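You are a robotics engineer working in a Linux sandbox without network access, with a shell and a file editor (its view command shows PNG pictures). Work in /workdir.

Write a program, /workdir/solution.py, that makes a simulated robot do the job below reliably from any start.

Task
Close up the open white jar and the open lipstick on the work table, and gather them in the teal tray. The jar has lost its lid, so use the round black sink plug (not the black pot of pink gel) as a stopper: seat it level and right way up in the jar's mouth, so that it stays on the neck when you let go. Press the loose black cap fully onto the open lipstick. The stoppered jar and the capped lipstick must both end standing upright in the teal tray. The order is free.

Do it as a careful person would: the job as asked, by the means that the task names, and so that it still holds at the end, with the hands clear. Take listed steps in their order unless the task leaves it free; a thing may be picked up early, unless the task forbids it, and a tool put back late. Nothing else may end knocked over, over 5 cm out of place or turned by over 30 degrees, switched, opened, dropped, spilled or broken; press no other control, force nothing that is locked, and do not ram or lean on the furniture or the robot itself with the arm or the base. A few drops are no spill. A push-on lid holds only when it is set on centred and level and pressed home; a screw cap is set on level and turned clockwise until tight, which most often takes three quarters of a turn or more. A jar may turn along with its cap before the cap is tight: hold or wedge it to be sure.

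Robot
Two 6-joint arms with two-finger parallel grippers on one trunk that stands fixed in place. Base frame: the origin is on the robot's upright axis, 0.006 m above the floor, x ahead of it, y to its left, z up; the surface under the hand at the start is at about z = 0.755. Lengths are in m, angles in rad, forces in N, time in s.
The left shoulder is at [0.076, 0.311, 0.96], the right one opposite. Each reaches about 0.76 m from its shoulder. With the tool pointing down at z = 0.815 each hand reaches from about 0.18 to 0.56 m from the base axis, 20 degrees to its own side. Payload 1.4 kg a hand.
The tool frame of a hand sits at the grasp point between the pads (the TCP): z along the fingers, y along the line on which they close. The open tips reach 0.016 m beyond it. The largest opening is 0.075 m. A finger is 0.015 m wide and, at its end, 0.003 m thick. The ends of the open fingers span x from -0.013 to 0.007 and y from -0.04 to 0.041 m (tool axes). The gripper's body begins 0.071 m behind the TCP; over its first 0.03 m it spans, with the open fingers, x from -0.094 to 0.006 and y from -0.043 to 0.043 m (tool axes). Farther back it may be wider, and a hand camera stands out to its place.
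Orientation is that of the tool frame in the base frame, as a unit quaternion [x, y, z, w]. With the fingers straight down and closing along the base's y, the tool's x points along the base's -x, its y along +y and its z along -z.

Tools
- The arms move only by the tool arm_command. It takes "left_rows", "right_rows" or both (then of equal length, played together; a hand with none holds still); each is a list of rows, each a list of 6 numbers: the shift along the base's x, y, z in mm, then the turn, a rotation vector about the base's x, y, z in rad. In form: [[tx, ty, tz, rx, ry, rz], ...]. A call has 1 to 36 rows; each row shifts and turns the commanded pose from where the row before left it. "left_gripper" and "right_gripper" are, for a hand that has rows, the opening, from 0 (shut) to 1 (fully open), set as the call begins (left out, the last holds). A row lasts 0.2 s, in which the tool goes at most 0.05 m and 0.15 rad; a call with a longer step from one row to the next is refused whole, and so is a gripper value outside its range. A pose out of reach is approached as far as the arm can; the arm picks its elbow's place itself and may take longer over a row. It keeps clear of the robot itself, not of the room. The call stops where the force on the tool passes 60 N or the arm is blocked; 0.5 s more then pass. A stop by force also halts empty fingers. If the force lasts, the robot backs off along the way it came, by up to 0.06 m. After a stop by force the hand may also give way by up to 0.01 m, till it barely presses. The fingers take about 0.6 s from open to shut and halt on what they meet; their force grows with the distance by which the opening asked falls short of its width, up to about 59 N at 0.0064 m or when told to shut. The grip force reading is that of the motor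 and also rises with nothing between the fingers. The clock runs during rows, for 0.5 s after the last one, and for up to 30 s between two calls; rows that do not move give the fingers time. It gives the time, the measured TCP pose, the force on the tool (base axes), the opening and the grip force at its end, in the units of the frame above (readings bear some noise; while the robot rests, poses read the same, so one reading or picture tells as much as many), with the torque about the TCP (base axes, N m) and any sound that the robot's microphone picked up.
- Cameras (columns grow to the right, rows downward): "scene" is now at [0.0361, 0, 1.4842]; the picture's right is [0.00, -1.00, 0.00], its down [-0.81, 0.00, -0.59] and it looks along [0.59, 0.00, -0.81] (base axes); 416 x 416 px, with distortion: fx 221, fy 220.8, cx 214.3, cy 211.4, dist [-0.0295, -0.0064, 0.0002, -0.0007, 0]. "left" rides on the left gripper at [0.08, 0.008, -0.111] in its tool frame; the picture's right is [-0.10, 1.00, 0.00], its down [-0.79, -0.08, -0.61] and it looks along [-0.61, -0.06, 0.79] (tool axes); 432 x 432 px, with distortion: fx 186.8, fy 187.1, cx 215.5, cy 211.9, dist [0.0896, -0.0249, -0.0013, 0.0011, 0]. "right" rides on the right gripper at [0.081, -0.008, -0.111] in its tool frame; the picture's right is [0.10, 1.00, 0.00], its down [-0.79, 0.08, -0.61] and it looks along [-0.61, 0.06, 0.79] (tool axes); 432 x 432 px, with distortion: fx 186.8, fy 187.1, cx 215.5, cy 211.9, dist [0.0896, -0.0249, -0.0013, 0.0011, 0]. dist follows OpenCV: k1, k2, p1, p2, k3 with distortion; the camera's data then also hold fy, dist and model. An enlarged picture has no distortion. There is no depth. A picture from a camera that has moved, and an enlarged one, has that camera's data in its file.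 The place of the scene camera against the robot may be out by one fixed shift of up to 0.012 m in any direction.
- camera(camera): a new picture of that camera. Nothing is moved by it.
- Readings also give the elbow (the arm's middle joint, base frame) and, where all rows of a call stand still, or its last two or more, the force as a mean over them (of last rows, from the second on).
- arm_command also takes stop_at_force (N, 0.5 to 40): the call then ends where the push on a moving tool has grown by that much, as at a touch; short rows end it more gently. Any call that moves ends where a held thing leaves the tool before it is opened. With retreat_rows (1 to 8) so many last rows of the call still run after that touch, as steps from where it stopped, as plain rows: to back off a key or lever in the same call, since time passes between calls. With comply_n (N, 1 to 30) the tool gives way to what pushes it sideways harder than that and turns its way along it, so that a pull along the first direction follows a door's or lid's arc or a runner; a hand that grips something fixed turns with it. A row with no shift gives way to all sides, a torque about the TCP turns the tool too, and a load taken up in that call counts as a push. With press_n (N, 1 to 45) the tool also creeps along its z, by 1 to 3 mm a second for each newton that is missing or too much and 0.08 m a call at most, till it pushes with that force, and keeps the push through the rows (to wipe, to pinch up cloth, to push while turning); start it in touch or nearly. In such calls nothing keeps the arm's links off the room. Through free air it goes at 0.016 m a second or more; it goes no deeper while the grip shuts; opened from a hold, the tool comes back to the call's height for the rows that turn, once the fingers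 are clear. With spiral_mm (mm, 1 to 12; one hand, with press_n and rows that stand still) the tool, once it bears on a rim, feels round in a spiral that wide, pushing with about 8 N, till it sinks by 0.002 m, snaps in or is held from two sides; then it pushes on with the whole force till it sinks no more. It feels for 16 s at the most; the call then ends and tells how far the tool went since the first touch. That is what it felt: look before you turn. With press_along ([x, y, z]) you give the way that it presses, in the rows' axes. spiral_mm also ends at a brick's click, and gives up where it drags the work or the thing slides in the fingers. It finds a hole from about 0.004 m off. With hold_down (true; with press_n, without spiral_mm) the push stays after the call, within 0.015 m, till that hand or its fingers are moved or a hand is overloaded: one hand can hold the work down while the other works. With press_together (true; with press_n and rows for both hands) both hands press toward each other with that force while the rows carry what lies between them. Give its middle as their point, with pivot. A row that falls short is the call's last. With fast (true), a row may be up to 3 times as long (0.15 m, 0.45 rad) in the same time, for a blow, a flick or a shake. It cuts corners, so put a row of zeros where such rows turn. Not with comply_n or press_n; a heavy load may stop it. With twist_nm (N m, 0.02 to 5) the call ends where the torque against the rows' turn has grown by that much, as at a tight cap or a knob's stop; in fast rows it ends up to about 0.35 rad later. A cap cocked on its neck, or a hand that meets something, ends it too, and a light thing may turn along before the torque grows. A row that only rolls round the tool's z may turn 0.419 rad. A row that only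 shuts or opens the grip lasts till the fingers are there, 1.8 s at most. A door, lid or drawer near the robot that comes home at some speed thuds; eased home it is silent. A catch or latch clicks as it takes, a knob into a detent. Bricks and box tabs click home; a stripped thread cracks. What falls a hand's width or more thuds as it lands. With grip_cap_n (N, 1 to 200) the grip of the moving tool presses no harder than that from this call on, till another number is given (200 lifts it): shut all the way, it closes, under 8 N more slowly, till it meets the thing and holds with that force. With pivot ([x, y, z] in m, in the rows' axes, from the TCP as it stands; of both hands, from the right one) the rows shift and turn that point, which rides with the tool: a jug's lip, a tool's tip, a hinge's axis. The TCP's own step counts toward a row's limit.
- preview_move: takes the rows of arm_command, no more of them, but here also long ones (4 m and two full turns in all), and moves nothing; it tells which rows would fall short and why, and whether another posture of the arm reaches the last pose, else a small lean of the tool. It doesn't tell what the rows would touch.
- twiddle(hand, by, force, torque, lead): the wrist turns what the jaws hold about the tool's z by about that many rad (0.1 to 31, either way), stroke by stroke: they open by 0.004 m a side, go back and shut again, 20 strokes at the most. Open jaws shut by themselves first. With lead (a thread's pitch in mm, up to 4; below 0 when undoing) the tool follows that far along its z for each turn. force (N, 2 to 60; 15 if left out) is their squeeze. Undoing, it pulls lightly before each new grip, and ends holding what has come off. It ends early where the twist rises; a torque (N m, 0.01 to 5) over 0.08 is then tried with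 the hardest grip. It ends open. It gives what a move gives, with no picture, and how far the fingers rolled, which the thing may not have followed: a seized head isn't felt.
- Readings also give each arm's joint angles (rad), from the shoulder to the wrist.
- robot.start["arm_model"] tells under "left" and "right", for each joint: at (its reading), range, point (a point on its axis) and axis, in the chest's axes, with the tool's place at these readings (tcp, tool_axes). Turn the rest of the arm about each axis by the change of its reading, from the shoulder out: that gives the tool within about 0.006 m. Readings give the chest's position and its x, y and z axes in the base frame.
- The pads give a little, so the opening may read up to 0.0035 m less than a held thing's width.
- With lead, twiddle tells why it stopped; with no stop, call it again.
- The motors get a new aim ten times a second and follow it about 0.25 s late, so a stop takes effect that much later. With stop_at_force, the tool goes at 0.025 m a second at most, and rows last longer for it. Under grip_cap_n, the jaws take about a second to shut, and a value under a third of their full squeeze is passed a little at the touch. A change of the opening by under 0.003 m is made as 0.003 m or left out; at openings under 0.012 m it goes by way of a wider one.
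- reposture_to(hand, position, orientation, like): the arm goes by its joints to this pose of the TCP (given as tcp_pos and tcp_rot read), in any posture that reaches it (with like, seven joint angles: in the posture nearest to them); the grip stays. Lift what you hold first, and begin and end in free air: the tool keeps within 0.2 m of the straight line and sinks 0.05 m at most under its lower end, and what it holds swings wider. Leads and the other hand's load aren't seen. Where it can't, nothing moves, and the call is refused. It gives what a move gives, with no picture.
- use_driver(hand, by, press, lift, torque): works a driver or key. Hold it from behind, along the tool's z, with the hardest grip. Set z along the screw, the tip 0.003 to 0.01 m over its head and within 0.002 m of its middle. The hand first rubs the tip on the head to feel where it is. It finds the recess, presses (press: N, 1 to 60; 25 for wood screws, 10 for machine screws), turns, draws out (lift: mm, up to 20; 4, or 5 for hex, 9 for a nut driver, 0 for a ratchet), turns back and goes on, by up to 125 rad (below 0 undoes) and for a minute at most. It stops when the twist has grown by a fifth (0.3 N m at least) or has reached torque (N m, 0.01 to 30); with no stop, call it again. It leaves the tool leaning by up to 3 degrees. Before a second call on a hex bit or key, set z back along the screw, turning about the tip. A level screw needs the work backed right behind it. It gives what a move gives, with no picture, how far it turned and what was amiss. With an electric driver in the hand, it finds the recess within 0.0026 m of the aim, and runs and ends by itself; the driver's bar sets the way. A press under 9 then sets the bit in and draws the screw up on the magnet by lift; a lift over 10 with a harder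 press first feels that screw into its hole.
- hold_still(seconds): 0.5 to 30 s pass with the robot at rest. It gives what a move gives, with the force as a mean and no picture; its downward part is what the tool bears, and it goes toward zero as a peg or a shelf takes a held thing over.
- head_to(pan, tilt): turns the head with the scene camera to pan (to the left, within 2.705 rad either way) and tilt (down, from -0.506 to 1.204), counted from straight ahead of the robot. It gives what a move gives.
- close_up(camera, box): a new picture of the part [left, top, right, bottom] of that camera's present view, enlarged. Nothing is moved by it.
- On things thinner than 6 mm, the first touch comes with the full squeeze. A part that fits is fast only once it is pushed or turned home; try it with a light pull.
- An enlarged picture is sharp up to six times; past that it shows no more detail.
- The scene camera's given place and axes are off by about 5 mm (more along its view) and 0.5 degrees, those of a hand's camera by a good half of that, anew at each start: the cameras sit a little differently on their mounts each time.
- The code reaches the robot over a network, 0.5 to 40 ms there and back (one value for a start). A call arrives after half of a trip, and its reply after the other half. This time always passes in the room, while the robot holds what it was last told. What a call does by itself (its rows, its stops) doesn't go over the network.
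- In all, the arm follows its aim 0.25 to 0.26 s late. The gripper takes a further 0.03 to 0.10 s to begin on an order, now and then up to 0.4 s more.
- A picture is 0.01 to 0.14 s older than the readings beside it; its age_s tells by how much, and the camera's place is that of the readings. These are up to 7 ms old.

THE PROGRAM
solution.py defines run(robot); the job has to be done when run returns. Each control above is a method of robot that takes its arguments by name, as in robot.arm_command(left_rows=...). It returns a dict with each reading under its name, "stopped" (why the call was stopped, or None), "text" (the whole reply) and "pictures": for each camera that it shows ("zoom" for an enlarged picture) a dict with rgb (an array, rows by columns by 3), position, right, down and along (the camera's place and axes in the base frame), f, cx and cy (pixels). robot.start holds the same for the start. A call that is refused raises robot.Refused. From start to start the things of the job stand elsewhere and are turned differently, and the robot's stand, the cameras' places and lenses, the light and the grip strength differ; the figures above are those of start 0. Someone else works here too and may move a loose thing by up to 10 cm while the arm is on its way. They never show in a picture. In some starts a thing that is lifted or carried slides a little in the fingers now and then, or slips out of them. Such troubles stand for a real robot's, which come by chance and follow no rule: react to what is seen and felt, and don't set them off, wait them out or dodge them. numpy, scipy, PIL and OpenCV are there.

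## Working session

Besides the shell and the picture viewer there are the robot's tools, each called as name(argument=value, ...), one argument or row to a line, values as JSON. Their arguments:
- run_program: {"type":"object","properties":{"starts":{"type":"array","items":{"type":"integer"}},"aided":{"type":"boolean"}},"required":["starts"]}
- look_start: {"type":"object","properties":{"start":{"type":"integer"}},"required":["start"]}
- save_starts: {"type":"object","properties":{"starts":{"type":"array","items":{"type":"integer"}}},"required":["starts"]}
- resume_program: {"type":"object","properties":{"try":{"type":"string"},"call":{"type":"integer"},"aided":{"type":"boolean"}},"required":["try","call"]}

Start 0 reads:
time_s: 0.0
left_tcp_pos: [0.2541, 0.4694, 1.0246]
left_tcp_rot: [-0.003, 1.0, 0.006, -0.001]
left_contact_force: [0.5, 0.5, -0.8]
left_moment: [0.02, 0.03, 0.01]
left_gripper_width: 0.0751
left_grip_force: 0.1
left_joint angles: [-0.613, 0.084, 0.0, 1.56, 1.491, 1.581, -0.607]
left_elbow: [0.094, 0.324, 1.223]
right_tcp_pos: [0.3081, -0.1312, 0.9771]
right_tcp_rot: [-0.002, 1.0, -0.002, 0.004]
right_contact_force: [-0.2, -0.9, -0.5]
right_moment: [0.0, 0.0, 0.01]
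right_gripper_width: 0.0751
right_grip_force: 0.0
right_joint angles: [0.529, 0.244, 0.0, 1.56, 1.332, 1.578, 0.525]
right_elbow: [0.1329, -0.2579, 1.2159]
chest position: [0.0001, 0.0, 0.9599]
chest axes: [[1.0, 0.0004, 0.0], [-0.0004, 1.0, 0.0], [0.0, 0.0, 1.0]]
head pan, tilt: [0.0, 0.944]
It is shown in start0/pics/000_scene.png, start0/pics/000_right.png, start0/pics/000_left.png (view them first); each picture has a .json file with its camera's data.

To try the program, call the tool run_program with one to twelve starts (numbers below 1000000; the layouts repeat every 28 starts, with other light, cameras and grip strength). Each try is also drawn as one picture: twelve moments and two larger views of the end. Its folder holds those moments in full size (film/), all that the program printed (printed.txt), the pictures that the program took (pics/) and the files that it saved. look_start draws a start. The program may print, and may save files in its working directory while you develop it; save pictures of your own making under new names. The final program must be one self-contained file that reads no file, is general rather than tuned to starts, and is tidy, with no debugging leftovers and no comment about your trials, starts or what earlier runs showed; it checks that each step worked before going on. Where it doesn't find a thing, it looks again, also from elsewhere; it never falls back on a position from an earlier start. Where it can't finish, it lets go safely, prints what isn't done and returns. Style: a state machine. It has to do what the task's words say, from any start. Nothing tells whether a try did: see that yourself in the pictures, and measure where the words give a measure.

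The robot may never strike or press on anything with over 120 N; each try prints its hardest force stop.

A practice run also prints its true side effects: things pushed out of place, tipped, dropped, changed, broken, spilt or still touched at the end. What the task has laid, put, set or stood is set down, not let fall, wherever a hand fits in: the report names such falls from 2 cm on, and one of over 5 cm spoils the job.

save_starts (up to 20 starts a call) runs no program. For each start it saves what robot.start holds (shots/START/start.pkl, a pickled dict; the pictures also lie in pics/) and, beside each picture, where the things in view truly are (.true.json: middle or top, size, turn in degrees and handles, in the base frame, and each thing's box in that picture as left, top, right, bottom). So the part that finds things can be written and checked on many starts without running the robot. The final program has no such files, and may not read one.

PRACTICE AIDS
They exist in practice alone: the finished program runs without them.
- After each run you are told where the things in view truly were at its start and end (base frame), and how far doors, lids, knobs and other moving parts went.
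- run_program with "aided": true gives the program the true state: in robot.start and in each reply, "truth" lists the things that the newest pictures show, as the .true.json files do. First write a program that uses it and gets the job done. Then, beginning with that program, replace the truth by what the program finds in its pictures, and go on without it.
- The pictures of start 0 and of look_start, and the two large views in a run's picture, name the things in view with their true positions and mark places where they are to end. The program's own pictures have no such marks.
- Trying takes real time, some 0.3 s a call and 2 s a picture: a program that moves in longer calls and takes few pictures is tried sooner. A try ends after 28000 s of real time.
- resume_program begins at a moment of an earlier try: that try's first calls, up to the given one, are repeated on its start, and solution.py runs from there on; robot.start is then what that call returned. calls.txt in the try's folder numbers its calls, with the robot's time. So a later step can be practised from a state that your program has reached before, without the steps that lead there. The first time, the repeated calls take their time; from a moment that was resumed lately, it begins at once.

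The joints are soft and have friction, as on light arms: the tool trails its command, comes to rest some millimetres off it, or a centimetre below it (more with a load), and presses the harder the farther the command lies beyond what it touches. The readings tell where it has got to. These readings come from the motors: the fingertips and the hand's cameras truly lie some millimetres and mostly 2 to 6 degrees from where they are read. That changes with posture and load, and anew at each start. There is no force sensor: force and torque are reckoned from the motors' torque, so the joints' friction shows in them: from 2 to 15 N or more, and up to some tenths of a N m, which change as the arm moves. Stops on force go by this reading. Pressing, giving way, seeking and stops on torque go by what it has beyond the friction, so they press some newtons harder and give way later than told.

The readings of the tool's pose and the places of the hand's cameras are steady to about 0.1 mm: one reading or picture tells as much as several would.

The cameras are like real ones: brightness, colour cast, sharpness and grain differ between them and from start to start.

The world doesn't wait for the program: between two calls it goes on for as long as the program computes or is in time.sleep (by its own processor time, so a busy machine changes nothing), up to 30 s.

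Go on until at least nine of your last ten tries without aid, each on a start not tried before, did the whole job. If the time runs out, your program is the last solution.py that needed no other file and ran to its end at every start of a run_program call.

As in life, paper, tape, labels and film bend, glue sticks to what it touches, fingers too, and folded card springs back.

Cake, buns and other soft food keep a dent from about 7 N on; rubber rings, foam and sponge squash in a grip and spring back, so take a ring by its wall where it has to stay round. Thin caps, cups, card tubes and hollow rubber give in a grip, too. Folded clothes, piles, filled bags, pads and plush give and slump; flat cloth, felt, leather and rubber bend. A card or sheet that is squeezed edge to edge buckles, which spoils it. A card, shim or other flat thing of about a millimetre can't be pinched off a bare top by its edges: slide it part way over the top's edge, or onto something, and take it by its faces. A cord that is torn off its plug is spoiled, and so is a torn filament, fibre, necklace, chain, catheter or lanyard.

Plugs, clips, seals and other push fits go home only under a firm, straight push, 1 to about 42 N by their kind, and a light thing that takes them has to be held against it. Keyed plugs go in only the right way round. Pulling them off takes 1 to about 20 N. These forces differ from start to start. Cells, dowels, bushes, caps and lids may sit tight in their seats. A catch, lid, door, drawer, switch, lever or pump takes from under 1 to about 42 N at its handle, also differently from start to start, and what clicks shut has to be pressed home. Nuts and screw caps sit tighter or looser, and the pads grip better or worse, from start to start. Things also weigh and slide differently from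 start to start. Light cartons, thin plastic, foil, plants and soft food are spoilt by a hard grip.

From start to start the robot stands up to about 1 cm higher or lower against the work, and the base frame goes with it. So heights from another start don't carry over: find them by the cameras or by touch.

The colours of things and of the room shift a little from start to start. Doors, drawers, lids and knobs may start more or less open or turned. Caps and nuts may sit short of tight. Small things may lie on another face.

```bash
cd /workdir && ls -laR . | head -50 && cat start0/pics/*.json
```

```text
.:
total 16
drwxr-xr-x  4 agent agent 4096 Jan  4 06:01 .
drwxr-xr-x 22 root  root  4096 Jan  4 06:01 ..
drwxr-xr-x  2 agent agent 4096 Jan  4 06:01 pics
drwxr-xr-x  3 agent agent 4096 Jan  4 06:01 start0

./pics:
total 8
drwxr-xr-x 2 agent agent 4096 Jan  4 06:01 .
drwxr-xr-x 4 agent agent 4096 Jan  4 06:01 ..

./start0:
total 12
drwxr-xr-x 3 agent agent 4096 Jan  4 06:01 .
drwxr-xr-x 4 agent agent 4096 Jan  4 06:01 ..
drwxr-xr-x 2 agent agent 4096 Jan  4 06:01 pics

./start0/pics:
total 872
drwxr-xr-x 2 agent agent   4096 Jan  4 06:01 .
drwxr-xr-x 3 agent agent   4096 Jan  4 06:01 ..
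-rw-r--r-- 1 agent agent    275 Jan  1  1970 000_left.json
-rw-r--r-- 1 agent agent 315950 Jan  1  1970 000_left.png
-rw-r--r-- 1 agent agent    279 Jan  1  1970 000_right.json
-rw-r--r-- 1 agent agent 275438 Jan  1  1970 000_right.png
-rw-r--r-- 1 agent agent    261 Jan  1  1970 000_scene.json
-rw-r--r-- 1 agent agent 271864 Jan  1  1970 000_scene.png
{"position": [0.1739, 0.4755, 1.1357], "right": [0.0897, 0.9959, 0.0124], "down": [0.7881, -0.0786, 0.6105], "along": [0.609, -0.045, -0.7919], "f": 186.8, "cx": 215.5, "cy": 211.9, "fy": 187.1, "dist": [0.0896, -0.0249, -0.0013, 0.0011, 0], "model": "radial", "age_s": 0.05}{"position": [0.2262, -0.1396, 1.0879], "right": [-0.1029, 0.9946, -0.0032], "down": [0.7815, 0.0829, 0.6183], "along": [0.6154, 0.0611, -0.7859], "f": 186.8, "cx": 215.5, "cy": 211.9, "fy": 187.1, "dist": [0.0896, -0.0249, -0.0013, 0.0011, 0], "model": "radial", "age_s": 0.047}{"position": [0.0361, 0.0, 1.4842], "right": [0.0001, -1.0, 0.0], "down": [-0.81, 0.0, -0.5865], "along": [0.5865, 0.0, -0.81], "f": 221.0, "cx": 214.3, "cy": 211.4, "fy": 220.8, "dist": [-0.0295, -0.0064, 0.0002, -0.0007, 0], "model": "radial", "age_s": 0.033}
```

View /workdir/start0/pics/000_scene.png

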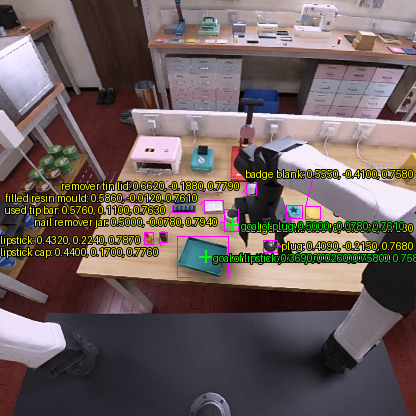

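View /workdir/start0/pics/000_right.png

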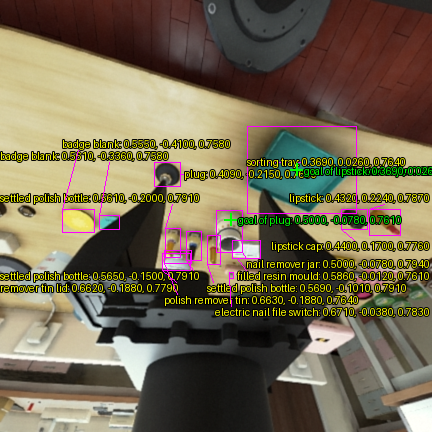

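View /workdir/start0/pics/000_left.png

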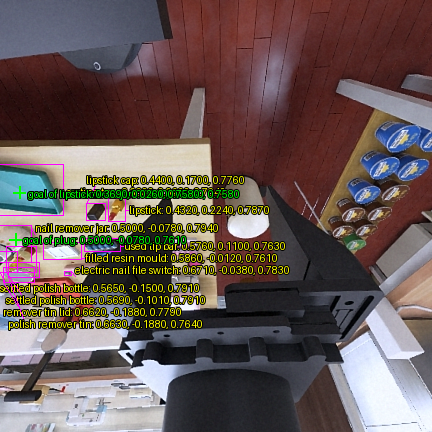

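save_starts(
  starts=[0,1,2,3,4,5,6,7,8,9,10,11,12,13,14,15,16,17,18,19],
)

```text
shots/0: start.pkl, pics/000_scene.true.json, pics/000_right.true.json, pics/000_left.true.json
shots/1: start.pkl, pics/000_scene.true.json, pics/000_right.true.json, pics/000_left.true.json
shots/2: start.pkl, pics/000_scene.true.json, pics/000_right.true.json, pics/000_left.true.json
shots/3: start.pkl, pics/000_scene.true.json, pics/000_right.true.json, pics/000_left.true.json
shots/4: start.pkl, pics/000_scene.true.json, pics/000_right.true.json, pics/000_left.true.json
shots/5: start.pkl, pics/000_scene.true.json, pics/000_right.true.json, pics/000_left.true.json
shots/6: start.pkl, pics/000_scene.true.json, pics/000_right.true.json, pics/000_left.true.json
shots/7: start.pkl, pics/000_scene.true.json, pics/000_right.true.json, pics/000_left.true.json
shots/8: start.pkl, pics/000_scene.true.json, pics/000_right.true.json, pics/000_left.true.json
shots/9: start.pkl, pics/000_scene.true.json, pics/000_right.true.json, pics/000_left.true.json
shots/10: start.pkl, pics/000_scene.true.json, pics/000_right.true.json, pics/000_left.true.json
shots/11: start.pkl, pics/000_scene.true.json, pics/000_right.true.json, pics/000_left.true.json
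shots/12: start.pkl, pics/000_scene.true.json, pics/000_right.true.json, pics/000_left.true.json
shots/13: start.pkl, pics/000_scene.true.json, pics/000_right.true.json, pics/000_left.true.json
shots/14: start.pkl, pics/000_scene.true.json, pics/000_right.true.json, pics/000_left.true.json
shots/15: start.pkl, pics/000_scene.true.json, pics/000_right.true.json, pics/000_left.true.json
shots/16: start.pkl, pics/000_scene.true.json, pics/000_right.true.json, pics/000_left.true.json
shots/17: start.pkl, pics/000_scene.true.json, pics/000_right.true.json, pics/000_left.true.json
shots/18: start.pkl, pics/000_scene.true.json, pics/000_right.true.json, pics/000_left.true.json
shots/19: start.pkl, pics/000_scene.true.json, pics/000_right.true.json, pics/000_left.true.json
```

save_starts(
  starts=[20,21,22,23,24,25,26,27],
)

```text
shots/20: start.pkl, pics/000_scene.true.json, pics/000_right.true.json, pics/000_left.true.json
shots/21: start.pkl, pics/000_scene.true.json, pics/000_right.true.json, pics/000_left.true.json
shots/22: start.pkl, pics/000_scene.true.json, pics/000_right.true.json, pics/000_left.true.json
shots/23: start.pkl, pics/000_scene.true.json, pics/000_right.true.json, pics/000_left.true.json
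shots/24: start.pkl, pics/000_scene.true.json, pics/000_right.true.json, pics/000_left.true.json
shots/25: start.pkl, pics/000_scene.true.json, pics/000_right.true.json, pics/000_left.true.json
shots/26: start.pkl, pics/000_scene.true.json, pics/000_right.true.json, pics/000_left.true.json
shots/27: start.pkl, pics/000_scene.true.json, pics/000_right.true.json, pics/000_left.true.json
```

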